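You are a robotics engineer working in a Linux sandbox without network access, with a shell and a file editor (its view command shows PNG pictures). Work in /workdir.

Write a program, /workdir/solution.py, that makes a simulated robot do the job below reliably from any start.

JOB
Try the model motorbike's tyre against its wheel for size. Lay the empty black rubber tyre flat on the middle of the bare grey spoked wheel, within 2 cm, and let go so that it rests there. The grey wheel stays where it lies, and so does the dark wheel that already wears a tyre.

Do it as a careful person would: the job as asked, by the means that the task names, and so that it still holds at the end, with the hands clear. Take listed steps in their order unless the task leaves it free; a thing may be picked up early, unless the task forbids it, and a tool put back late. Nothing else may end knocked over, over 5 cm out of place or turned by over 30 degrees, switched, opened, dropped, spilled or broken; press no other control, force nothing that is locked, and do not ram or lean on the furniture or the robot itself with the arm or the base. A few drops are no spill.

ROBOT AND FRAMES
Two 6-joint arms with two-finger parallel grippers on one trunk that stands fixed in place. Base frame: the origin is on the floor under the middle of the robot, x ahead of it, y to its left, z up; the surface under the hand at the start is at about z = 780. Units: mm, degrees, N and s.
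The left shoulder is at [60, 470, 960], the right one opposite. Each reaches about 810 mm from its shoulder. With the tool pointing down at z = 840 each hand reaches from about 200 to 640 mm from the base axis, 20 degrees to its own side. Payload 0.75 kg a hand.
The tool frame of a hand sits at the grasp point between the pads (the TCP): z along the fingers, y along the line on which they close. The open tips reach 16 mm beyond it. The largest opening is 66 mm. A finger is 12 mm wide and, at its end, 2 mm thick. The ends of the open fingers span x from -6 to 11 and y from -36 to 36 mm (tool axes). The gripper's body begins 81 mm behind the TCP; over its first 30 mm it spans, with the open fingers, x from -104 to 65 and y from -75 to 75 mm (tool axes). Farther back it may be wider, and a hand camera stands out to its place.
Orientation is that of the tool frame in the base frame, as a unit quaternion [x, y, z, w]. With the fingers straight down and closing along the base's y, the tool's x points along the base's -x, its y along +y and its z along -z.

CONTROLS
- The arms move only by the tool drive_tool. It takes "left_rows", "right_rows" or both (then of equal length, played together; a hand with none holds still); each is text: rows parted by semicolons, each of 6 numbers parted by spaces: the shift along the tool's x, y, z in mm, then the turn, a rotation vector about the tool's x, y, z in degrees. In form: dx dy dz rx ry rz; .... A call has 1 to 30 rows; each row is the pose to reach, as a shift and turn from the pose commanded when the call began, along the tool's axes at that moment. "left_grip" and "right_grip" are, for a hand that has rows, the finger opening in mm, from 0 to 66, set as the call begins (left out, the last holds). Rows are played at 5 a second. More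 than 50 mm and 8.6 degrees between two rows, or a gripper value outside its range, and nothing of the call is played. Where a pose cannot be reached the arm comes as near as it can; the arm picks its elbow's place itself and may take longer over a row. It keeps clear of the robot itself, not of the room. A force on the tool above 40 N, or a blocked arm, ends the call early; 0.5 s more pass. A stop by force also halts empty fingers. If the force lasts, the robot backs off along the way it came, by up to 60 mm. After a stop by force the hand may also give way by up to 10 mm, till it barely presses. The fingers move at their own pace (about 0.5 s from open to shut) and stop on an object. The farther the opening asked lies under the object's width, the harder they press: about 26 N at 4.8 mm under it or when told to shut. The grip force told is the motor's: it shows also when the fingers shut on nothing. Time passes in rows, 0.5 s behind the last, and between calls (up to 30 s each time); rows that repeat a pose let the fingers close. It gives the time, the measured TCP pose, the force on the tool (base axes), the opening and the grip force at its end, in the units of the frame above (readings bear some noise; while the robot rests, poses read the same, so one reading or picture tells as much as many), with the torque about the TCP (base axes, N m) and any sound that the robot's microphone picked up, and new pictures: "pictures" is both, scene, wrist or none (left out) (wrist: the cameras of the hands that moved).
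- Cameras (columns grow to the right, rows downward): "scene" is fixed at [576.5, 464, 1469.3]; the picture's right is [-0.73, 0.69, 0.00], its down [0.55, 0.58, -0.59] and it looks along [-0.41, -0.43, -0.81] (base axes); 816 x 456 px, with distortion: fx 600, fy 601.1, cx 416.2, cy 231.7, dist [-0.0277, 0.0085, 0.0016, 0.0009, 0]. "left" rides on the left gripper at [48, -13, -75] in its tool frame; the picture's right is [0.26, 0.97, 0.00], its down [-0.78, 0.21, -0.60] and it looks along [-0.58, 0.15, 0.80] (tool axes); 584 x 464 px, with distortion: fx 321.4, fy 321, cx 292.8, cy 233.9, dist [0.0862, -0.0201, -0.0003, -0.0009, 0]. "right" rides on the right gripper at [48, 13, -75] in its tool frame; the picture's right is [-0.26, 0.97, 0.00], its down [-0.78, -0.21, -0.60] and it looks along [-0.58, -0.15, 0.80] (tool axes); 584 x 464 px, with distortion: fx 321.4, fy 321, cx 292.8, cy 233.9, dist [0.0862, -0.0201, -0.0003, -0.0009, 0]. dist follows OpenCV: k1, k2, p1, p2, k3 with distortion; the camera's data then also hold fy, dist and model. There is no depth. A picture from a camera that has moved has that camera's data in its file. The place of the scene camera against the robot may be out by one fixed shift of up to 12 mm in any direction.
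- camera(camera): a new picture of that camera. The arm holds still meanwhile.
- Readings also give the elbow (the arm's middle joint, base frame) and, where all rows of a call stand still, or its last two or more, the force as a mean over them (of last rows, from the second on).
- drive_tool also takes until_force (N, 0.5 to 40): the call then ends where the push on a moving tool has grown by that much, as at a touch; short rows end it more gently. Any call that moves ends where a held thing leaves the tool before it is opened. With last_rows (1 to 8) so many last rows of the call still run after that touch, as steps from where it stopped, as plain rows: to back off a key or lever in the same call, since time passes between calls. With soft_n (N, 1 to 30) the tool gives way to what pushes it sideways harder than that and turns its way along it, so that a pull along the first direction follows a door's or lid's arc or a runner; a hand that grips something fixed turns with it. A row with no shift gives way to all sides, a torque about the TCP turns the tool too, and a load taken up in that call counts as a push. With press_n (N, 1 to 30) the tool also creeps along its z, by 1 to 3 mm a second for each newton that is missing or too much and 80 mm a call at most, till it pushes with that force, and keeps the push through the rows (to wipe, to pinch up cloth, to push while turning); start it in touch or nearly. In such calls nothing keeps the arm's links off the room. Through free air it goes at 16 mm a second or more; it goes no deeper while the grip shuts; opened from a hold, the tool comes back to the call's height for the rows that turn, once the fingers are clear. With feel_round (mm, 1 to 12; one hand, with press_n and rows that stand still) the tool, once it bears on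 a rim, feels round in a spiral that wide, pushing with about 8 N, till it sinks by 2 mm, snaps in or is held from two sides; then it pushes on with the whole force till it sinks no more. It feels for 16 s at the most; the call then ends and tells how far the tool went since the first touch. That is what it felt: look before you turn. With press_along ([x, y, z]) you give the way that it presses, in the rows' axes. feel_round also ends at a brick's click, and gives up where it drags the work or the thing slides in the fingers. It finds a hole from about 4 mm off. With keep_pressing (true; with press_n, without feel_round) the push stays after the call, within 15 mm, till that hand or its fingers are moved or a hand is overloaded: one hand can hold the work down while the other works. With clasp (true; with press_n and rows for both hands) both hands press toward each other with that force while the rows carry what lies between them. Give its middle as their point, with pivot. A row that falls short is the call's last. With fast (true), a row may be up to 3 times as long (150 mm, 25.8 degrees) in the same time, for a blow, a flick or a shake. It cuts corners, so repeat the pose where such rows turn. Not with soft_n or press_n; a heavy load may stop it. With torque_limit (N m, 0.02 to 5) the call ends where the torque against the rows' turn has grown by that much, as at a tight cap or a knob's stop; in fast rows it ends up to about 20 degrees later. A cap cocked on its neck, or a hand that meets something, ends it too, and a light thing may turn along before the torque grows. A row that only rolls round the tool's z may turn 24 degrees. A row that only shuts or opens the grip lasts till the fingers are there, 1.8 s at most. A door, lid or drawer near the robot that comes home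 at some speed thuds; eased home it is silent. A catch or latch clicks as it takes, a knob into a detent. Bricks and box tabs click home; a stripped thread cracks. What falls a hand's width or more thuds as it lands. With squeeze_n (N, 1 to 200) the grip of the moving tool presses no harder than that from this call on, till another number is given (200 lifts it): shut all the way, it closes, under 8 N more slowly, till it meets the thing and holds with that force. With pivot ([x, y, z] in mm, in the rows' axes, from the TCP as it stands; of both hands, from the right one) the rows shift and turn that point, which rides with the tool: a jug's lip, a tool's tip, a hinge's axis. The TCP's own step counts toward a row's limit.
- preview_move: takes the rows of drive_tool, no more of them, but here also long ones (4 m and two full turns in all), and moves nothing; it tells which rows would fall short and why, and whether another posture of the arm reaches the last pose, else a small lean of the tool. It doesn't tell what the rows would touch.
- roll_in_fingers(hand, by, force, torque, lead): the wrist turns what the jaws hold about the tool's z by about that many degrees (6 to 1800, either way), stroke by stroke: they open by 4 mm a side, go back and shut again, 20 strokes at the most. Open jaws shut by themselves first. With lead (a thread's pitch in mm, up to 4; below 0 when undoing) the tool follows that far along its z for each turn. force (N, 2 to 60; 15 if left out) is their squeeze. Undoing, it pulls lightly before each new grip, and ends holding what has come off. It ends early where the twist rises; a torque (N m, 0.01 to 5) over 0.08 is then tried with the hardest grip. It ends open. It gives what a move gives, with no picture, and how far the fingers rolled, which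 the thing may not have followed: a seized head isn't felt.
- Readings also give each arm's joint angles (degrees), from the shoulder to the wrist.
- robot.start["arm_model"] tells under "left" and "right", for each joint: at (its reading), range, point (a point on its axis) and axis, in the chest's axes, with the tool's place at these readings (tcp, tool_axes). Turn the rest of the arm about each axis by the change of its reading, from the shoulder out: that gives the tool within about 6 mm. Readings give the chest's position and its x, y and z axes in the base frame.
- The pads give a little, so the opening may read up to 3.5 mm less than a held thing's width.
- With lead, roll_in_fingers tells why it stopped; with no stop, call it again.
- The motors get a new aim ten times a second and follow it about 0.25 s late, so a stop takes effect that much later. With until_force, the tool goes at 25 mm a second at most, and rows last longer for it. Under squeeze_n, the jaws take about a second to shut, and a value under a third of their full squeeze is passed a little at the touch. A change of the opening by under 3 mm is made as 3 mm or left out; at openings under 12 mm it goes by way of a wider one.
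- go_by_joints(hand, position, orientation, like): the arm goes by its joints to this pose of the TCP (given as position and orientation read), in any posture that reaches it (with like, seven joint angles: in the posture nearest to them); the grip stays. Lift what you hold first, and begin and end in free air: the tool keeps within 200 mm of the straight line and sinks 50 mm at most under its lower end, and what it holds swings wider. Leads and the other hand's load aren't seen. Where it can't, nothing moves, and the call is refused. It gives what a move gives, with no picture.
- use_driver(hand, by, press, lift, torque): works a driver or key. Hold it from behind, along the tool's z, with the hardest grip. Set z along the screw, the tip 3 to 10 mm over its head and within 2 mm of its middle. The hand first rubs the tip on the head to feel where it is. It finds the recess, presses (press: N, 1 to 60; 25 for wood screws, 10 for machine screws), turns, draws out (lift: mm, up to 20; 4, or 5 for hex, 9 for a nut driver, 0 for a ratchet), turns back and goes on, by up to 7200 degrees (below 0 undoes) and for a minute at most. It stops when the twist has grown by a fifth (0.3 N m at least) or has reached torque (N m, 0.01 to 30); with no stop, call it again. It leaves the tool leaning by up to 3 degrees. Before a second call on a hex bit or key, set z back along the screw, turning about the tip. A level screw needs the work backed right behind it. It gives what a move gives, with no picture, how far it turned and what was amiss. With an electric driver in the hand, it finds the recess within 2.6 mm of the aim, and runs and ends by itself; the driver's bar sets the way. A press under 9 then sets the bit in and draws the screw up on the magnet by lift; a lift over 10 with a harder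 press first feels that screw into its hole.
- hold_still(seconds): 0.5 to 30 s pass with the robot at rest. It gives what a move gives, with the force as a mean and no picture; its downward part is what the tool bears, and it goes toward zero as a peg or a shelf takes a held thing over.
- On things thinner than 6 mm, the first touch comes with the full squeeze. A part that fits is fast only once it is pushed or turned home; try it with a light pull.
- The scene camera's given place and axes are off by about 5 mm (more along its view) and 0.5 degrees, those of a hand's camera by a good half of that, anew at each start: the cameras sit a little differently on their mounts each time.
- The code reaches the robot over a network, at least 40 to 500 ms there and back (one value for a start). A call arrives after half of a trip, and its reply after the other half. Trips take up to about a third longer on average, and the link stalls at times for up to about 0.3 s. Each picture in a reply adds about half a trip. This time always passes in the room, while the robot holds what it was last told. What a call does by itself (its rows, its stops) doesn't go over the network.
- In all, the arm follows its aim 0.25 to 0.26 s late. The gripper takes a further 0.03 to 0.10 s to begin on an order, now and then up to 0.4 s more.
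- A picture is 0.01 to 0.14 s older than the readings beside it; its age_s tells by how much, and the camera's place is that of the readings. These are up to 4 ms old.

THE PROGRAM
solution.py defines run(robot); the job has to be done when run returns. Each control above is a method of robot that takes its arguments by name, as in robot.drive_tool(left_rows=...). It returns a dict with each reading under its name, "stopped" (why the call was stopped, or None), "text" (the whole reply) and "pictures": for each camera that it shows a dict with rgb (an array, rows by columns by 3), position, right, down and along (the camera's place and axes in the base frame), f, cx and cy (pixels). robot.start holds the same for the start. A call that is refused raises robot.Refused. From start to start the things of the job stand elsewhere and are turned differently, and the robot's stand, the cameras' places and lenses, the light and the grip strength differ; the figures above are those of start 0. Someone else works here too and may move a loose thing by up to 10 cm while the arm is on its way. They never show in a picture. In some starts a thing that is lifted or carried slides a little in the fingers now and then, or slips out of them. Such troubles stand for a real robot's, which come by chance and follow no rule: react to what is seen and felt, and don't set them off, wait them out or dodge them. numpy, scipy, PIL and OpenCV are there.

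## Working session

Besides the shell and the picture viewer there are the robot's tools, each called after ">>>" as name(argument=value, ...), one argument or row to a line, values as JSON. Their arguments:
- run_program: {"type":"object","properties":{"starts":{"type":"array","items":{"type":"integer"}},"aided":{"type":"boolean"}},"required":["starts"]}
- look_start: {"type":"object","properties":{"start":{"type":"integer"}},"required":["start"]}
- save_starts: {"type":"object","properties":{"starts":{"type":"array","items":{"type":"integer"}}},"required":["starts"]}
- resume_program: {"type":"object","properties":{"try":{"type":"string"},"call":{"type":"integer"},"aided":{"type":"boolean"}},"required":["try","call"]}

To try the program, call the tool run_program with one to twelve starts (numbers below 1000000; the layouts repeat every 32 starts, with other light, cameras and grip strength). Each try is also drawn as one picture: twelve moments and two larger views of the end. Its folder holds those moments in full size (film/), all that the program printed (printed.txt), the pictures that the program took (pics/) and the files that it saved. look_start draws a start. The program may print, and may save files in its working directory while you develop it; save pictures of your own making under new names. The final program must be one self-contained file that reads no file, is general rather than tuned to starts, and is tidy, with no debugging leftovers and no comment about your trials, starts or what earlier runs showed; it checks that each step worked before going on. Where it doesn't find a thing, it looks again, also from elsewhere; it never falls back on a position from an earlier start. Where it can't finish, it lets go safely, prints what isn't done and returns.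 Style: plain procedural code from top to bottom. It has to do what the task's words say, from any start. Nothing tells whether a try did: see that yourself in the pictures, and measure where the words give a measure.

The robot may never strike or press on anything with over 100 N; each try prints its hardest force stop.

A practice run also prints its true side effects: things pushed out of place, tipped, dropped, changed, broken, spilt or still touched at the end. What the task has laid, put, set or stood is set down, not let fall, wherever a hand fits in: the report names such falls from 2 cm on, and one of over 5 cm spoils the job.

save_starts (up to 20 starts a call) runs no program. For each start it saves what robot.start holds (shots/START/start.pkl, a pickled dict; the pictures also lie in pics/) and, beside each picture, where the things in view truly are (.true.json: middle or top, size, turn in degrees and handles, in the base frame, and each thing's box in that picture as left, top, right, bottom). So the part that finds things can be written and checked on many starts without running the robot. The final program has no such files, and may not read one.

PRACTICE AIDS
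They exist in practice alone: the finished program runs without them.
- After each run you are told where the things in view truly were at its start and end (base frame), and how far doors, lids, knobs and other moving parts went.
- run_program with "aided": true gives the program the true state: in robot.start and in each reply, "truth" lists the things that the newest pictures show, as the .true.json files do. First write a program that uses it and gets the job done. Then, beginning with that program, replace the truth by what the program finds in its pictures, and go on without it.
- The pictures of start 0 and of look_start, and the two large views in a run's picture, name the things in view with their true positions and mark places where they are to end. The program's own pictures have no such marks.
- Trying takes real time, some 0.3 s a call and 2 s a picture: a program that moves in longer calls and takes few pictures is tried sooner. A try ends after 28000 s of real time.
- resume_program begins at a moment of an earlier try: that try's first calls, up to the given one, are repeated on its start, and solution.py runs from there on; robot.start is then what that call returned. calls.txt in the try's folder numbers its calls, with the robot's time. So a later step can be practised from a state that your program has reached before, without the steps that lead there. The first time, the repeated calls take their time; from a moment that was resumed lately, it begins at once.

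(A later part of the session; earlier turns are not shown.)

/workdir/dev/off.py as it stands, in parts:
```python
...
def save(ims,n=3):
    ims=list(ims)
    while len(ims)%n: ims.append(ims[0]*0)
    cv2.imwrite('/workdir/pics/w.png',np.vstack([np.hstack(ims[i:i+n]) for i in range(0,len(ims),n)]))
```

View /workdir/dev/ends_021.png

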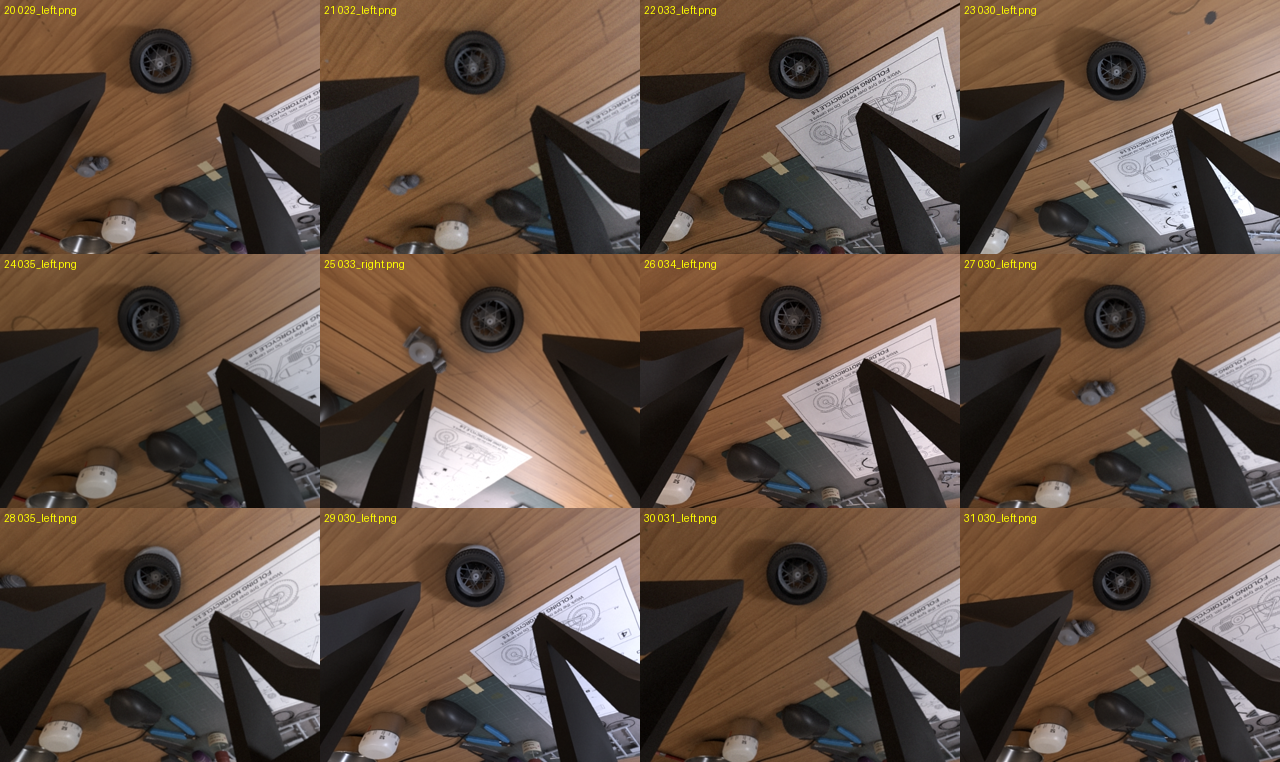

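>>> run_program(
  starts=[4001,5218,6339,7460,8581,9702,10823,11944,13065,14186,15307,16428],
)

```text
start 4001: the program ran to its end; ended at 43 s after 27 calls; force stops 0; side effects: none; picture: runs/022_start4001/film.png
truly, at the start (base frame, mm): black rubber tyre middle [440.0, 300.0, 787.0]; grey spoked wheel middle [364.0, 80.0, 787.0], turned -103.0 degrees; grey model engine middle [438.0, -31.0, 793.0], turned -90.0 degrees; timer dial middle [575.0, -135.0, 828.0], turned to 0.0 degrees (shut 0.0, open 355.0); kitchen timer middle [575.0, -135.0, 797.0], turned -90.0 degrees; wooden display base middle [610.0, 640.0, 789.0], turned -90.0 degrees; black computer mouse middle [630.0, -19.0, 801.0], turned -87.0 degrees; left mouse button middle [653.0, 0.0, 810.0], turned to -0.0 degrees (shut 0.0, open 2.0); right mouse button middle [656.0, -35.0, 810.0], turned to -0.0 degrees (shut 0.0, open 2.0); narrow sprue middle [698.0, 457.0, 787.0], turned -90.0 degrees; scroll wheel middle [662.0, -18.0, 802.0], turned to 0.0 degrees (shut 0.0, open 360.0); steel tweezers middle [654.0, 162.0, 788.0], turned 43.0 degrees; tweezer leg middle [652.0, 152.0, 788.0], turned to -0.0 degrees (shut 0.0, open 6.0); tiny black bracket middle [642.0, 218.0, 785.0], turned -85.0 degrees; instruction sheet middle [657.0, 225.0, 783.0], its own corners [[502.0, 318.0, 780.0], [517.0, 111.0, 780.0], [811.0, 132.0, 783.0], [797.0, 339.0, 784.0]], 100% lying open; steel parts dish middle [595.0, -255.0, 801.0], turned -90.0 degrees
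truly, at the end (base frame, mm): black rubber tyre middle [368.0, 81.0, 799.0]; grey spoked wheel middle [363.0, 79.0, 787.0], turned -101.0 degrees; pencil middle [600.0, -375.0, 784.0], turned -2.0 degrees; wooden display base middle [610.0, 640.0, 789.0], turned -90.0 degrees; steel parts dish middle [595.0, -255.0, 801.0], turned -90.0 degrees; magnifying glass middle [650.0, -500.0, 789.0], turned -20.0 degrees
truly, parts that move: timer dial turns from 0 (shut) to 355 (open) degrees: 0 at the start, 0 to 0 on the way, 0 at the end; left mouse button turns from 0 (shut) to 2 (open) degrees: -0 at the start, -0 to -0 on the way, -0 at the end; right mouse button turns from 0 (shut) to 2 (open) degrees: -0 at the start, -0 to -0 on the way, -0 at the end; scroll wheel turns from 0 (shut) to 360 (open) degrees: 0 at the start, 0 to 0 on the way, 0 at the end; tweezer leg turns from 0 (shut) to 6 (open) degrees: -0 at the start, -0 to -0 on the way, -0 at the end; nipper handle turns from 0 (shut) to 18 (open) degrees: -0 at the start, -0 to -0 on the way, -0 at the end
Done: the tyre rests on the wheel, 6 mm from its middle.

start 5218: the program ran to its end; ended at 60 s after 41 calls; force stops 0; side effects: none; picture: runs/022_start5218/film.png
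truly, at the start (base frame, mm): black rubber tyre middle [440.0, 250.0, 787.0]; grey spoked wheel middle [386.0, 168.0, 787.0], turned 121.0 degrees; grey model engine middle [438.0, 14.0, 793.0], turned -90.0 degrees; wooden display base middle [610.0, 590.0, 789.0], turned -90.0 degrees; timer dial middle [575.0, -185.0, 828.0], turned to 0.0 degrees (shut 0.0, open 355.0); black computer mouse middle [630.0, -69.0, 801.0], turned -87.0 degrees; kitchen timer middle [575.0, -185.0, 797.0], turned -90.0 degrees; left mouse button middle [653.0, -50.0, 810.0], turned to -0.0 degrees (shut 0.0, open 2.0); steel tweezers middle [654.0, 112.0, 788.0], turned 43.0 degrees; tweezer leg middle [652.0, 102.0, 788.0], turned to -0.0 degrees (shut 0.0, open 6.0); wooden stirrer middle [557.0, 755.0, 781.0], turned -88.0 degrees; right mouse button middle [656.0, -85.0, 810.0], turned to -0.0 degrees (shut 0.0, open 2.0); scroll wheel middle [662.0, -68.0, 802.0], turned to 0.0 degrees (shut 0.0, open 360.0); narrow sprue middle [698.0, 407.0, 787.0], turned -90.0 degrees; tiny black bracket middle [642.0, 168.0, 785.0], turned -85.0 degrees; yellow paint brush middle [592.0, 740.0, 782.0], turned -96.0 degrees
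truly, at the end (base frame, mm): black rubber tyre middle [388.0, 165.0, 799.0]; grey spoked wheel middle [386.0, 168.0, 787.0], turned 121.0 degrees; pencil middle [600.0, -425.0, 784.0], turned -2.0 degrees; wooden display base middle [610.0, 590.0, 789.0], turned -90.0 degrees; steel parts dish middle [595.0, -305.0, 801.0], turned -90.0 degrees; timer dial middle [575.0, -185.0, 828.0], turned to 0.0 degrees (shut 0.0, open 355.0); magnifying glass middle [650.0, -550.0, 789.0], turned -20.0 degrees; kitchen timer middle [575.0, -185.0, 797.0], turned -90.0 degrees
truly, parts that move: timer dial turns from 0 (shut) to 355 (open) degrees: 0 at the start, 0 to 0 on the way, 0 at the end; left mouse button turns from 0 (shut) to 2 (open) degrees: -0 at the start, -0 to -0 on the way, -0 at the end; tweezer leg turns from 0 (shut) to 6 (open) degrees: -0 at the start, -0 to -0 on the way, -0 at the end; right mouse button turns from 0 (shut) to 2 (open) degrees: -0 at the start, -0 to -0 on the way, -0 at the end; scroll wheel turns from 0 (shut) to 360 (open) degrees: 0 at the start, 0 to 0 on the way, 0 at the end
Done: the tyre rests on the wheel, 2 mm from its middle.

start 6339: the program ran to its end; ended at 58 s after 27 calls; force stops 0; side effects: none; picture: runs/022_start6339/film.png
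truly, at the start (base frame, mm): black rubber tyre middle [440.0, 200.0, 787.0]; grey spoked wheel middle [427.0, 59.0, 787.0], turned 127.0 degrees; grey model engine middle [402.0, -92.0, 793.0], turned -90.0 degrees; wooden display base middle [610.0, 540.0, 789.0], turned -90.0 degrees; narrow sprue middle [698.0, 357.0, 787.0], turned -90.0 degrees; instruction sheet middle [657.0, 125.0, 783.0], its own corners [[502.0, 218.0, 780.0], [517.0, 11.0, 780.0], [811.0, 32.0, 783.0], [796.0, 239.0, 784.0]], 100% lying open; lamp head middle [740.0, 568.0, 1173.0], turned to 0.0 degrees (shut -25.0, open 45.0); timer dial middle [575.0, -235.0, 828.0], turned to 0.0 degrees (shut 0.0, open 355.0); kitchen timer middle [575.0, -235.0, 797.0], turned -90.0 degrees; wooden stirrer middle [557.0, 705.0, 781.0], turned -88.0 degrees; steel tweezers middle [654.0, 62.0, 788.0], turned 43.0 degrees; black computer mouse middle [630.0, -119.0, 801.0], turned -87.0 degrees; tweezer leg middle [652.0, 52.0, 788.0], turned to -0.0 degrees (shut 0.0, open 6.0); left mouse button middle [653.0, -100.0, 810.0], turned to -0.0 degrees (shut 0.0, open 2.0); right mouse button middle [656.0, -135.0, 810.0], turned to -0.0 degrees (shut 0.0, open 2.0)
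truly, at the end (base frame, mm): black rubber tyre middle [427.0, 57.0, 799.0]; grey spoked wheel middle [427.0, 59.0, 787.0], turned 127.0 degrees; pencil middle [600.0, -475.0, 784.0], turned -2.0 degrees; steel parts dish middle [595.0, -355.0, 801.0], turned -90.0 degrees; wooden display base middle [610.0, 540.0, 789.0], turned -90.0 degrees; timer dial middle [575.0, -235.0, 828.0], turned to 0.0 degrees (shut 0.0, open 355.0); kitchen timer middle [575.0, -235.0, 797.0], turned -90.0 degrees; magnifying glass middle [650.0, -600.0, 789.0], turned -20.0 degrees
truly, parts that move: lamp head turns from -25 (shut) to 45 (open) degrees: 0 at the start, 0 to 0 on the way, 0 at the end; timer dial turns from 0 (shut) to 355 (open) degrees: 0 at the start, 0 to 0 on the way, 0 at the end; tweezer leg turns from 0 (shut) to 6 (open) degrees: -0 at the start, -0 to -0 on the way, -0 at the end; left mouse button turns from 0 (shut) to 2 (open) degrees: -0 at the start, -0 to -0 on the way, -0 at the end; right mouse button turns from 0 (shut) to 2 (open) degrees: -0 at the start, -0 to -0 on the way, -0 at the end; scroll wheel turns from 0 (shut) to 360 (open) degrees: 0 at the start, 0 to 0 on the way, 0 at the end; nipper handle turns from 0 (shut) to 18 (open) degrees: -0 at the start, -0 to -0 on the way, -0 at the end
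Done: the tyre rests on the wheel, 1 mm from its middle.

start 7460: the program ran to its end; ended at 47 s after 25 calls; force stops 0; side effects: none; picture: runs/022_start7460/film.png
truly, at the start (base frame, mm): black rubber tyre middle [440.0, 200.0, 787.0]; grey spoked wheel middle [381.0, 74.0, 787.0], turned 149.0 degrees; grey model engine middle [317.0, -92.0, 793.0], turned -90.0 degrees; timer dial middle [575.0, -235.0, 828.0], turned to 0.0 degrees (shut 0.0, open 355.0); wooden display base middle [610.0, 540.0, 789.0], turned -90.0 degrees; black computer mouse middle [630.0, -119.0, 801.0], turned -87.0 degrees; narrow sprue middle [698.0, 357.0, 787.0], turned -90.0 degrees; kitchen timer middle [575.0, -235.0, 797.0], turned -90.0 degrees; left mouse button middle [653.0, -100.0, 810.0], turned to -0.0 degrees (shut 0.0, open 2.0); instruction sheet middle [657.0, 125.0, 783.0], its own corners [[502.0, 218.0, 780.0], [517.0, 11.0, 780.0], [811.0, 32.0, 783.0], [797.0, 239.0, 784.0]], 100% lying open; steel tweezers middle [654.0, 62.0, 788.0], turned 43.0 degrees; tweezer leg middle [652.0, 52.0, 788.0], turned to -0.0 degrees (shut 0.0, open 6.0); right mouse button middle [656.0, -135.0, 810.0], turned to -0.0 degrees (shut 0.0, open 2.0); scroll wheel middle [662.0, -118.0, 802.0], turned to 0.0 degrees (shut 0.0, open 360.0)
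truly, at the end (base frame, mm): black rubber tyre middle [384.0, 70.0, 799.0]; grey spoked wheel middle [382.0, 73.0, 787.0], turned 148.0 degrees; pencil middle [600.0, -475.0, 784.0], turned -2.0 degrees; steel parts dish middle [595.0, -355.0, 801.0], turned -90.0 degrees; wooden display base middle [610.0, 540.0, 789.0], turned -90.0 degrees; timer dial middle [575.0, -235.0, 828.0], turned to 0.0 degrees (shut 0.0, open 355.0); kitchen timer middle [575.0, -235.0, 797.0], turned -90.0 degrees; grey model engine middle [317.0, -92.0, 793.0], turned -90.0 degrees; magnifying glass middle [650.0, -600.0, 789.0], turned -20.0 degrees
truly, parts that move: timer dial turns from 0 (shut) to 355 (open) degrees: 0 at the start, 0 to 0 on the way, 0 at the end; left mouse button turns from 0 (shut) to 2 (open) degrees: -0 at the start, -0 to -0 on the way, -0 at the end; tweezer leg turns from 0 (shut) to 6 (open) degrees: -0 at the start, -0 to -0 on the way, -0 at the end; right mouse button turns from 0 (shut) to 2 (open) degrees: -0 at the start, -0 to -0 on the way, -0 at the end; scroll wheel turns from 0 (shut) to 360 (open) degrees: 0 at the start, 0 to 0 on the way, 0 at the end
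Done: the tyre rests on the wheel, 3 mm from its middle.

start 8581: the program ran to its end; ended at 54 s after 25 calls; force stops 0; side effects: none; picture: runs/022_start8581/film.png
truly, at the start (base frame, mm): black rubber tyre middle [440.0, 200.0, 787.0]; grey spoked wheel middle [366.0, 111.0, 787.0], turned -5.0 degrees; grey model engine middle [318.0, -92.0, 793.0], turned -90.0 degrees; wooden display base middle [610.0, 540.0, 789.0], turned -90.0 degrees; narrow sprue middle [698.0, 357.0, 787.0], turned -90.0 degrees; timer dial middle [575.0, -235.0, 828.0], turned to 0.0 degrees (shut 0.0, open 355.0); black computer mouse middle [630.0, -119.0, 801.0], turned -87.0 degrees; left mouse button middle [653.0, -100.0, 810.0], turned to -0.0 degrees (shut 0.0, open 2.0); steel tweezers middle [654.0, 62.0, 788.0], turned 43.0 degrees; kitchen timer middle [575.0, -235.0, 797.0], turned -90.0 degrees; tweezer leg middle [652.0, 52.0, 788.0], turned to -0.0 degrees (shut 0.0, open 6.0); right mouse button middle [656.0, -135.0, 810.0], turned to -0.0 degrees (shut 0.0, open 2.0); scroll wheel middle [662.0, -117.0, 802.0], turned to 0.0 degrees (shut 0.0, open 360.0); instruction sheet middle [657.0, 125.0, 783.0], its own corners [[502.0, 218.0, 780.0], [517.0, 11.0, 780.0], [811.0, 32.0, 783.0], [796.0, 239.0, 784.0]], 100% lying open; wooden stirrer middle [557.0, 705.0, 781.0], turned -88.0 degrees; yellow paint brush middle [592.0, 691.0, 782.0], turned -96.0 degrees
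truly, at the end (base frame, mm): black rubber tyre middle [369.0, 107.0, 799.0]; grey spoked wheel middle [367.0, 110.0, 787.0], turned -5.0 degrees; pencil middle [600.0, -475.0, 784.0], turned -2.0 degrees; wooden display base middle [610.0, 540.0, 789.0], turned -90.0 degrees; steel parts dish middle [595.0, -355.0, 801.0], turned -90.0 degrees; timer dial middle [575.0, -235.0, 828.0], turned to 0.0 degrees (shut 0.0, open 355.0); kitchen timer middle [575.0, -235.0, 797.0], turned -90.0 degrees; grey model engine middle [318.0, -92.0, 793.0], turned -90.0 degrees; magnifying glass middle [650.0, -600.0, 789.0], turned -20.0 degrees
truly, parts that move: timer dial turns from 0 (shut) to 355 (open) degrees: 0 at the start, 0 to 0 on the way, 0 at the end; left mouse button turns from 0 (shut) to 2 (open) degrees: -0 at the start, -0 to -0 on the way, -0 at the end; tweezer leg turns from 0 (shut) to 6 (open) degrees: -0 at the start, -0 to -0 on the way, -0 at the end; right mouse button turns from 0 (shut) to 2 (open) degrees: -0 at the start, -0 to -0 on the way, -0 at the end; scroll wheel turns from 0 (shut) to 360 (open) degrees: 0 at the start, 0 to 0 on the way, 0 at the end
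Done: the tyre rests on the wheel, 3 mm from its middle.

start 9702: the program ran to its end; ended at 45 s after 25 calls; force stops 0; side effects: none; picture: runs/022_start9702/film.png
truly, at the start (base frame, mm): black rubber tyre middle [440.0, 200.0, 787.0]; grey spoked wheel middle [373.0, 83.0, 787.0], turned -124.0 degrees; grey model engine middle [387.0, -92.0, 793.0], turned -90.0 degrees; timer dial middle [575.0, -235.0, 828.0], turned to 0.0 degrees (shut 0.0, open 355.0); wooden display base middle [610.0, 540.0, 789.0], turned -90.0 degrees; kitchen timer middle [575.0, -235.0, 797.0], turned -90.0 degrees; black computer mouse middle [630.0, -119.0, 801.0], turned -87.0 degrees; left mouse button middle [653.0, -100.0, 810.0], turned to -0.0 degrees (shut 0.0, open 2.0); narrow sprue middle [698.0, 357.0, 787.0], turned -90.0 degrees; right mouse button middle [656.0, -135.0, 810.0], turned to -0.0 degrees (shut 0.0, open 2.0); steel tweezers middle [654.0, 62.0, 788.0], turned 43.0 degrees
truly, at the end (base frame, mm): black rubber tyre middle [375.0, 82.0, 799.0]; grey spoked wheel middle [373.0, 83.0, 787.0], turned -124.0 degrees; pencil middle [600.0, -475.0, 784.0], turned -2.0 degrees; steel parts dish middle [595.0, -355.0, 801.0], turned -90.0 degrees; timer dial middle [575.0, -235.0, 828.0], turned to 0.0 degrees (shut 0.0, open 355.0); kitchen timer middle [575.0, -235.0, 797.0], turned -90.0 degrees; magnifying glass middle [650.0, -600.0, 789.0], turned -20.0 degrees; grey model engine middle [387.0, -92.0, 793.0], turned -90.0 degrees
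truly, parts that move: timer dial turns from 0 (shut) to 355 (open) degrees: 0 at the start, 0 to 0 on the way, 0 at the end; left mouse button turns from 0 (shut) to 2 (open) degrees: -0 at the start, -0 to -0 on the way, -0 at the end; right mouse button turns from 0 (shut) to 2 (open) degrees: -0 at the start, -0 to -0 on the way, -0 at the end; tweezer leg turns from 0 (shut) to 6 (open) degrees: -0 at the start, -0 to -0 on the way, -0 at the end; scroll wheel turns from 0 (shut) to 360 (open) degrees: 0 at the start, 0 to 0 on the way, 0 at the end
Done: the tyre rests on the wheel, 2 mm from its middle.

start 10823: the program ran to its end; ended at 55 s after 26 calls; force stops 0; side effects: none; picture: runs/022_start10823/film.png
truly, at the start (base frame, mm): black rubber tyre middle [440.0, 200.0, 787.0]; grey spoked wheel middle [368.0, 61.0, 787.0], turned -44.0 degrees; grey model engine middle [336.0, -92.0, 793.0], turned -90.0 degrees; timer dial middle [575.0, -235.0, 828.0], turned to 0.0 degrees (shut 0.0, open 355.0); black computer mouse middle [630.0, -119.0, 801.0], turned -87.0 degrees; steel tweezers middle [654.0, 62.0, 788.0], turned 43.0 degrees; kitchen timer middle [575.0, -235.0, 797.0], turned -90.0 degrees; tweezer leg middle [652.0, 52.0, 788.0], turned to -0.0 degrees (shut 0.0, open 6.0); left mouse button middle [653.0, -100.0, 810.0], turned to -0.0 degrees (shut 0.0, open 2.0); tiny black bracket middle [642.0, 118.0, 785.0], turned -85.0 degrees; right mouse button middle [656.0, -135.0, 810.0], turned to -0.0 degrees (shut 0.0, open 2.0); scroll wheel middle [662.0, -118.0, 802.0], turned to 0.0 degrees (shut 0.0, open 360.0); instruction sheet middle [657.0, 125.0, 783.0], its own corners [[502.0, 218.0, 780.0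], [517.0, 11.0, 780.0], [811.0, 32.0, 783.0], [797.0, 239.0, 784.0]], 100% lying open; wooden display base middle [610.0, 540.0, 789.0], turned -90.0 degrees
truly, at the end (base frame, mm): black rubber tyre middle [367.0, 63.0, 799.0]; grey spoked wheel middle [368.0, 61.0, 787.0], turned -44.0 degrees; pencil middle [600.0, -475.0, 784.0], turned -2.0 degrees; steel parts dish middle [595.0, -355.0, 801.0], turned -90.0 degrees; timer dial middle [575.0, -235.0, 828.0], turned to 0.0 degrees (shut 0.0, open 355.0); kitchen timer middle [575.0, -235.0, 797.0], turned -90.0 degrees; grey model engine middle [336.0, -92.0, 793.0], turned -90.0 degrees; magnifying glass middle [650.0, -600.0, 789.0], turned -20.0 degrees
truly, parts that move: timer dial turns from 0 (shut) to 355 (open) degrees: 0 at the start, 0 to 0 on the way, 0 at the end; tweezer leg turns from 0 (shut) to 6 (open) degrees: -0 at the start, -0 to -0 on the way, -0 at the end; left mouse button turns from 0 (shut) to 2 (open) degrees: -0 at the start, -0 to -0 on the way, -0 at the end; right mouse button turns from 0 (shut) to 2 (open) degrees: -0 at the start, -0 to -0 on the way, -0 at the end; scroll wheel turns from 0 (shut) to 360 (open) degrees: 0 at the start, 0 to 0 on the way, 0 at the end
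Done: the tyre rests on the wheel, 1 mm from its middle.

start 11944: the program ran to its end; ended at 44 s after 25 calls; force stops 0; side effects: none; picture: runs/022_start11944/film.png
truly, at the start (base frame, mm): black rubber tyre middle [440.0, 300.0, 787.0]; grey spoked wheel middle [320.0, 109.0, 787.0], turned 113.0 degrees; grey model engine middle [311.0, 8.0, 793.0], turned -90.0 degrees; timer dial middle [575.0, -135.0, 828.0], turned to 0.0 degrees (shut 0.0, open 355.0); kitchen timer middle [575.0, -135.0, 797.0], turned -90.0 degrees; black computer mouse middle [630.0, -19.0, 801.0], turned -87.0 degrees; left mouse button middle [653.0, 0.0, 810.0], turned to -0.0 degrees (shut 0.0, open 2.0); right mouse button middle [656.0, -35.0, 810.0], turned to -0.0 degrees (shut 0.0, open 2.0); scroll wheel middle [662.0, -18.0, 802.0], turned to 0.0 degrees (shut 0.0, open 360.0); steel tweezers middle [654.0, 162.0, 788.0], turned 43.0 degrees; tweezer leg middle [652.0, 152.0, 788.0], turned to -0.0 degrees (shut 0.0, open 6.0); instruction sheet middle [657.0, 225.0, 783.0], its own corners [[502.0, 318.0, 780.0], [517.0, 111.0, 780.0], [811.0, 132.0, 783.0], [797.0, 339.0, 784.0]], 100% lying open; narrow sprue middle [698.0, 457.0, 787.0], turned -90.0 degrees
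truly, at the end (base frame, mm): black rubber tyre middle [320.0, 110.0, 799.0]; grey spoked wheel middle [320.0, 109.0, 787.0], turned 114.0 degrees; pencil middle [600.0, -375.0, 784.0], turned -2.0 degrees; wooden display base middle [610.0, 640.0, 789.0], turned -90.0 degrees; steel parts dish middle [595.0, -255.0, 801.0], turned -90.0 degrees; magnifying glass middle [650.0, -500.0, 789.0], turned -20.0 degrees
truly, parts that move: timer dial turns from 0 (shut) to 355 (open) degrees: 0 at the start, 0 to 0 on the way, 0 at the end; left mouse button turns from 0 (shut) to 2 (open) degrees: -0 at the start, -0 to -0 on the way, -0 at the end; right mouse button turns from 0 (shut) to 2 (open) degrees: -0 at the start, -0 to -0 on the way, -0 at the end; scroll wheel turns from 0 (shut) to 360 (open) degrees: 0 at the start, 0 to 0 on the way, 0 at the end; tweezer leg turns from 0 (shut) to 6 (open) degrees: -0 at the start, -0 to -0 on the way, -0 at the end
Done: the tyre rests on the wheel, 1 mm from its middle.

start 13065: the program ran to its end; ended at 91 s after 55 calls; force stops 0; side effects: none; picture: runs/022_start13065/film.png
truly, at the start (base frame, mm): black rubber tyre middle [440.0, 200.0, 787.0]; grey spoked wheel middle [376.0, 71.0, 787.0], turned 54.0 degrees; grey model engine middle [312.0, -92.0, 793.0], turned -90.0 degrees; wooden display base middle [610.0, 540.0, 789.0], turned -90.0 degrees; narrow sprue middle [698.0, 357.0, 787.0], turned -90.0 degrees; timer dial middle [575.0, -235.0, 828.0], turned to 0.0 degrees (shut 0.0, open 355.0); black computer mouse middle [630.0, -119.0, 801.0], turned -87.0 degrees; steel tweezers middle [654.0, 62.0, 788.0], turned 43.0 degrees; tiny black bracket middle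 [642.0, 118.0, 785.0], turned -85.0 degrees; tweezer leg middle [652.0, 52.0, 788.0], turned to -0.0 degrees (shut 0.0, open 6.0); kitchen timer middle [575.0, -235.0, 797.0], turned -90.0 degrees; instruction sheet middle [657.0, 125.0, 783.0], its own corners [[502.0, 218.0, 780.0], [517.0, 11.0, 780.0], [811.0, 32.0, 783.0], [797.0, 239.0, 784.0]], 100% lying open; left mouse button middle [653.0, -100.0, 810.0], turned to -0.0 degrees (shut 0.0, open 2.0); right mouse button middle [656.0, -135.0, 810.0], turned to -0.0 degrees (shut 0.0, open 2.0); scroll wheel middle [662.0, -118.0, 802.0], turned to 0.0 degrees (shut 0.0, open 360.0); wooden stirrer middle [557.0, 705.0, 781.0], turned -88.0 degrees
truly, at the end (base frame, mm): black rubber tyre middle [380.0, 64.0, 798.0]; grey spoked wheel middle [375.0, 71.0, 787.0], turned 54.0 degrees; pencil middle [600.0, -475.0, 784.0], turned -2.0 degrees; steel parts dish middle [595.0, -355.0, 801.0], turned -90.0 degrees; wooden display base middle [610.0, 540.0, 789.0], turned -90.0 degrees; timer dial middle [575.0, -235.0, 828.0], turned to 0.0 degrees (shut 0.0, open 355.0); kitchen timer middle [575.0, -235.0, 797.0], turned -90.0 degrees; grey model engine middle [312.0, -92.0, 793.0], turned -90.0 degrees; magnifying glass middle [650.0, -600.0, 789.0], turned -20.0 degrees
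truly, parts that move: timer dial turns from 0 (shut) to 355 (open) degrees: 0 at the start, 0 to 0 on the way, 0 at the end; tweezer leg turns from 0 (shut) to 6 (open) degrees: -0 at the start, -0 to -0 on the way, -0 at the end; left mouse button turns from 0 (shut) to 2 (open) degrees: -0 at the start, -0 to -0 on the way, -0 at the end; right mouse button turns from 0 (shut) to 2 (open) degrees: -0 at the start, -0 to -0 on the way, -0 at the end; scroll wheel turns from 0 (shut) to 360 (open) degrees: 0 at the start, 0 to 0 on the way, 0 at the end
Done: the tyre rests on the wheel, 7 mm from its middle.

start 14186: the program ran to its end; ended at 45 s after 25 calls; force stops 0; side effects: none; picture: runs/022_start14186/film.png
truly, at the start (base frame, mm): black rubber tyre middle [440.0, 200.0, 787.0]; grey spoked wheel middle [448.0, 49.0, 787.0], turned -52.0 degrees; wooden display base middle [610.0, 540.0, 789.0], turned -90.0 degrees; grey model engine middle [438.0, -211.0, 793.0], turned -90.0 degrees; narrow sprue middle [698.0, 357.0, 787.0], turned -90.0 degrees; instruction sheet middle [657.0, 125.0, 783.0], its own corners [[502.0, 218.0, 780.0], [517.0, 11.0, 780.0], [811.0, 32.0, 783.0], [796.0, 239.0, 784.0]], 100% lying open; timer dial middle [575.0, -235.0, 828.0], turned to 0.0 degrees (shut 0.0, open 355.0); kitchen timer middle [575.0, -235.0, 797.0], turned -90.0 degrees; yellow paint brush middle [592.0, 691.0, 782.0], turned -96.0 degrees; black computer mouse middle [630.0, -119.0, 801.0], turned -87.0 degrees; lamp head middle [740.0, 568.0, 1173.0], turned to 0.0 degrees (shut -25.0, open 45.0); steel tweezers middle [654.0, 62.0, 788.0], turned 43.0 degrees; left mouse button middle [653.0, -100.0, 810.0],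 turned to -0.0 degrees (shut 0.0, open 2.0); tweezer leg middle [652.0, 52.0, 788.0], turned to -0.0 degrees (shut 0.0, open 6.0); right mouse button middle [656.0, -135.0, 810.0], turned to -0.0 degrees (shut 0.0, open 2.0); scroll wheel middle [662.0, -117.0, 802.0], turned to 0.0 degrees (shut 0.0, open 360.0)
truly, at the end (base frame, mm): black rubber tyre middle [453.0, 45.0, 799.0]; grey spoked wheel middle [448.0, 49.0, 787.0], turned -52.0 degrees; pencil middle [600.0, -475.0, 784.0], turned -2.0 degrees; grey model engine middle [438.0, -211.0, 793.0], turned -90.0 degrees; steel parts dish middle [595.0, -355.0, 801.0], turned -90.0 degrees; timer dial middle [575.0, -235.0, 828.0], turned to 0.0 degrees (shut 0.0, open 355.0); kitchen timer middle [575.0, -235.0, 797.0], turned -90.0 degrees; magnifying glass middle [650.0, -600.0, 789.0], turned -20.0 degrees
truly, parts that move: timer dial turns from 0 (shut) to 355 (open) degrees: 0 at the start, 0 to 0 on the way, 0 at the end; lamp head turns from -25 (shut) to 45 (open) degrees: 0 at the start, 0 to 0 on the way, 0 at the end; left mouse button turns from 0 (shut) to 2 (open) degrees: -0 at the start, -0 to -0 on the way, -0 at the end; tweezer leg turns from 0 (shut) to 6 (open) degrees: -0 at the start, -0 to -0 on the way, -0 at the end; right mouse button turns from 0 (shut) to 2 (open) degrees: -0 at the start, -0 to -0 on the way, -0 at the end; scroll wheel turns from 0 (shut) to 360 (open) degrees: 0 at the start, 0 to 0 on the way, 0 at the end; nipper handle turns from 0 (shut) to 18 (open) degrees: -0 at the start, -0 to -0 on the way, -0 at the end
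Done: the tyre rests on the wheel, 6 mm from its middle.

start 15307: the program ran to its end; ended at 51 s after 25 calls; force stops 0; side effects: none; picture: runs/022_start15307/film.png
truly, at the start (base frame, mm): black rubber tyre middle [440.0, 200.0, 787.0]; grey spoked wheel middle [320.0, 56.0, 787.0], turned 37.0 degrees; grey model engine middle [375.0, -92.0, 793.0], turned -90.0 degrees; timer dial middle [575.0, -235.0, 828.0], turned to 0.0 degrees (shut 0.0, open 355.0); wooden display base middle [610.0, 540.0, 789.0], turned -90.0 degrees; black computer mouse middle [630.0, -119.0, 801.0], turned -87.0 degrees; kitchen timer middle [575.0, -235.0, 797.0], turned -90.0 degrees; left mouse button middle [653.0, -100.0, 810.0], turned to -0.0 degrees (shut 0.0, open 2.0); steel tweezers middle [654.0, 62.0, 788.0], turned 43.0 degrees; tweezer leg middle [652.0, 52.0, 788.0], turned to -0.0 degrees (shut 0.0, open 6.0); right mouse button middle [656.0, -135.0, 810.0], turned to -0.0 degrees (shut 0.0, open 2.0)
truly, at the end (base frame, mm): black rubber tyre middle [320.0, 54.0, 799.0]; grey spoked wheel middle [321.0, 56.0, 787.0], turned 37.0 degrees; pencil middle [600.0, -475.0, 784.0], turned -2.0 degrees; steel parts dish middle [595.0, -355.0, 801.0], turned -90.0 degrees; timer dial middle [575.0, -235.0, 828.0], turned to 0.0 degrees (shut 0.0, open 355.0); kitchen timer middle [575.0, -235.0, 797.0], turned -90.0 degrees; magnifying glass middle [650.0, -600.0, 789.0], turned -20.0 degrees; grey model engine middle [375.0, -92.0, 793.0], turned -90.0 degrees
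truly, parts that move: timer dial turns from 0 (shut) to 355 (open) degrees: 0 at the start, 0 to 0 on the way, 0 at the end; left mouse button turns from 0 (shut) to 2 (open) degrees: -0 at the start, -0 to -0 on the way, -0 at the end; tweezer leg turns from 0 (shut) to 6 (open) degrees: -0 at the start, -0 to -0 on the way, -0 at the end; right mouse button turns from 0 (shut) to 2 (open) degrees: -0 at the start, -0 to -0 on the way, -0 at the end; scroll wheel turns from 0 (shut) to 360 (open) degrees: 0 at the start, 0 to 0 on the way, 0 at the end
Done: the tyre rests on the wheel, 1 mm from its middle.

start 16428: the program ran to its end; ended at 48 s after 26 calls; force stops 0; side effects: none; picture: runs/022_start16428/film.png
truly, at the start (base frame, mm): black rubber tyre middle [440.0, 250.0, 787.0]; grey spoked wheel middle [376.0, 50.0, 787.0], turned 159.0 degrees; grey model engine middle [438.0, -147.0, 793.0], turned -90.0 degrees; timer dial middle [575.0, -185.0, 828.0], turned to 0.0 degrees (shut 0.0, open 355.0); kitchen timer middle [575.0, -185.0, 797.0], turned -90.0 degrees; black computer mouse middle [630.0, -69.0, 801.0], turned -87.0 degrees; left mouse button middle [653.0, -50.0, 810.0], turned to -0.0 degrees (shut 0.0, open 2.0); right mouse button middle [656.0, -85.0, 810.0], turned to -0.0 degrees (shut 0.0, open 2.0); scroll wheel middle [662.0, -68.0, 802.0], turned to 0.0 degrees (shut 0.0, open 360.0); steel tweezers middle [654.0, 112.0, 788.0], turned 43.0 degrees; tweezer leg middle [652.0, 102.0, 788.0], turned to -0.0 degrees (shut 0.0, open 6.0); tiny black bracket middle [642.0, 168.0, 785.0], turned -85.0 degrees; instruction sheet middle [657.0, 175.0, 783.0], its own corners [[502.0, 268.0, 780.0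], [517.0, 61.0, 780.0], [811.0, 82.0, 783.0], [797.0, 289.0, 784.0]], 100% lying open
truly, at the end (base frame, mm): black rubber tyre middle [382.0, 44.0, 798.0]; grey spoked wheel middle [375.0, 50.0, 787.0], turned 159.0 degrees; pencil middle [600.0, -425.0, 784.0], turned -2.0 degrees; wooden display base middle [610.0, 590.0, 789.0], turned -90.0 degrees; steel parts dish middle [595.0, -305.0, 801.0], turned -90.0 degrees; grey model engine middle [438.0, -147.0, 793.0], turned -90.0 degrees; timer dial middle [575.0, -185.0, 828.0], turned to 0.0 degrees (shut 0.0, open 355.0); magnifying glass middle [650.0, -550.0, 789.0], turned -20.0 degrees; wooden stirrer middle [557.0, 755.0, 781.0], turned -88.0 degrees; kitchen timer middle [575.0, -185.0, 797.0], turned -90.0 degrees
truly, parts that move: timer dial turns from 0 (shut) to 355 (open) degrees: 0 at the start, 0 to 0 on the way, 0 at the end; left mouse button turns from 0 (shut) to 2 (open) degrees: -0 at the start, -0 to -0 on the way, -0 at the end; right mouse button turns from 0 (shut) to 2 (open) degrees: -0 at the start, -0 to -0 on the way, -0 at the end; scroll wheel turns from 0 (shut) to 360 (open) degrees: 0 at the start, 0 to 0 on the way, 0 at the end; tweezer leg turns from 0 (shut) to 6 (open) degrees: -0 at the start, -0 to -0 on the way, -0 at the end
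Done: the tyre rests on the wheel, 8 mm from its middle.
```

```bash
cd /workdir/runs; cat > /workdir/dev/sheet.py <<'E'
import sys,glob
from PIL import Image, ImageDraw
d,out=sys.argv[1],sys.argv[2]
ps=sorted([p for p in glob.glob(d+'/pics/*.png') if not p.split('/')[-1].startswith('000')])
n=len(ps); c=5; w,h=350,278
W=Image.new('RGB',(c*w,((n+c-1)//c)*h))
for i,p in enumerate(ps):
    im=Image.open(p).convert('RGB').resize((w,h))
    ImageDraw.Draw(im).text((4,4),p.split('/')[-1],fill=(255,255,0))
    W.paste(im,((i%c)*w,(i//c)*h))
W.save(out)
E
python3 /workdir/dev/sheet.py 022_start5218 /workdir/dev/s5218.png; python3 /workdir/dev/sheet.py 022_start13065 /workdir/dev/s13065.png; python3 /workdir/dev/sheet.py 022_start16428 /workdir/dev/s16428.png; for s in 5218 13065; do echo == $s; awk '{printf "%s:%s:%s ",$1,$2,substr($4,1,3)}' 022_start$s/calls.txt; echo; done
```

```text
== 5218
1:6.9:dri 2:10.3:dri 3:10.3:cam 4:13.1:dri 5:13.1:cam 6:14.9:dri 7:15.0:cam 8:16.4:dri 9:16.5:cam 10:18.0:dri 11:18.1:cam 12:19.7:dri 13:19.8:cam 14:21.4:dri 15:22.8:dri 16:24.4:dri 17:24.5:cam 18:27.1:dri 19:27.2:cam 20:28.9:dri 21:29.0:cam 22:30.9:dri 23:31.0:cam 24:32.6:dri 25:32.6:cam 26:34.4:dri 27:34.5:cam 28:36.6:dri 29:36.7:cam 30:38.7:dri 31:38.8:cam 32:41.6:dri 33:41.7:cam 34:43.5:dri 35:43.6:cam 36:45.9:dri 37:47.4:dri 38:48.8:dri 39:50.4:dri 40:50.5:cam 41:59.7:dri 
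== 13065
1:6.3:dri 2:9.2:dri 3:9.4:cam 4:12.1:dri 5:12.3:cam 6:14.3:dri 7:14.5:cam 8:16.4:dri 9:16.6:cam 10:18.5:dri 11:18.7:cam 12:21.0:dri 13:21.2:cam 14:23.7:dri 15:23.9:cam 16:27.3:dri 17:28.6:dri 18:29.9:dri 19:31.2:dri 20:32.5:dri 21:35.0:dri 22:36.5:dri 23:36.7:cam 24:38.5:dri 25:40.1:dri 26:41.5:dri 27:46.2:dri 28:46.4:cam 29:51.2:dri 30:51.4:cam 31:54.0:dri 32:54.2:cam 33:56.1:dri 34:56.2:cam 35:58.1:dri 36:58.3:cam 37:60.1:dri 38:60.3:cam 39:62.6:dri 40:62.8:cam 41:65.2:dri 42:65.3:cam 43:68.4:dri 44:69.7:dri 45:69.8:cam 46:71.7:dri 47:71.9:cam 48:74.2:dri 49:75.5:dri 50:76.8:dri 51:78.5:dri 52:80.0:dri 53:81.7:dri 54:81.9:cam 55:91.1:dri 
```

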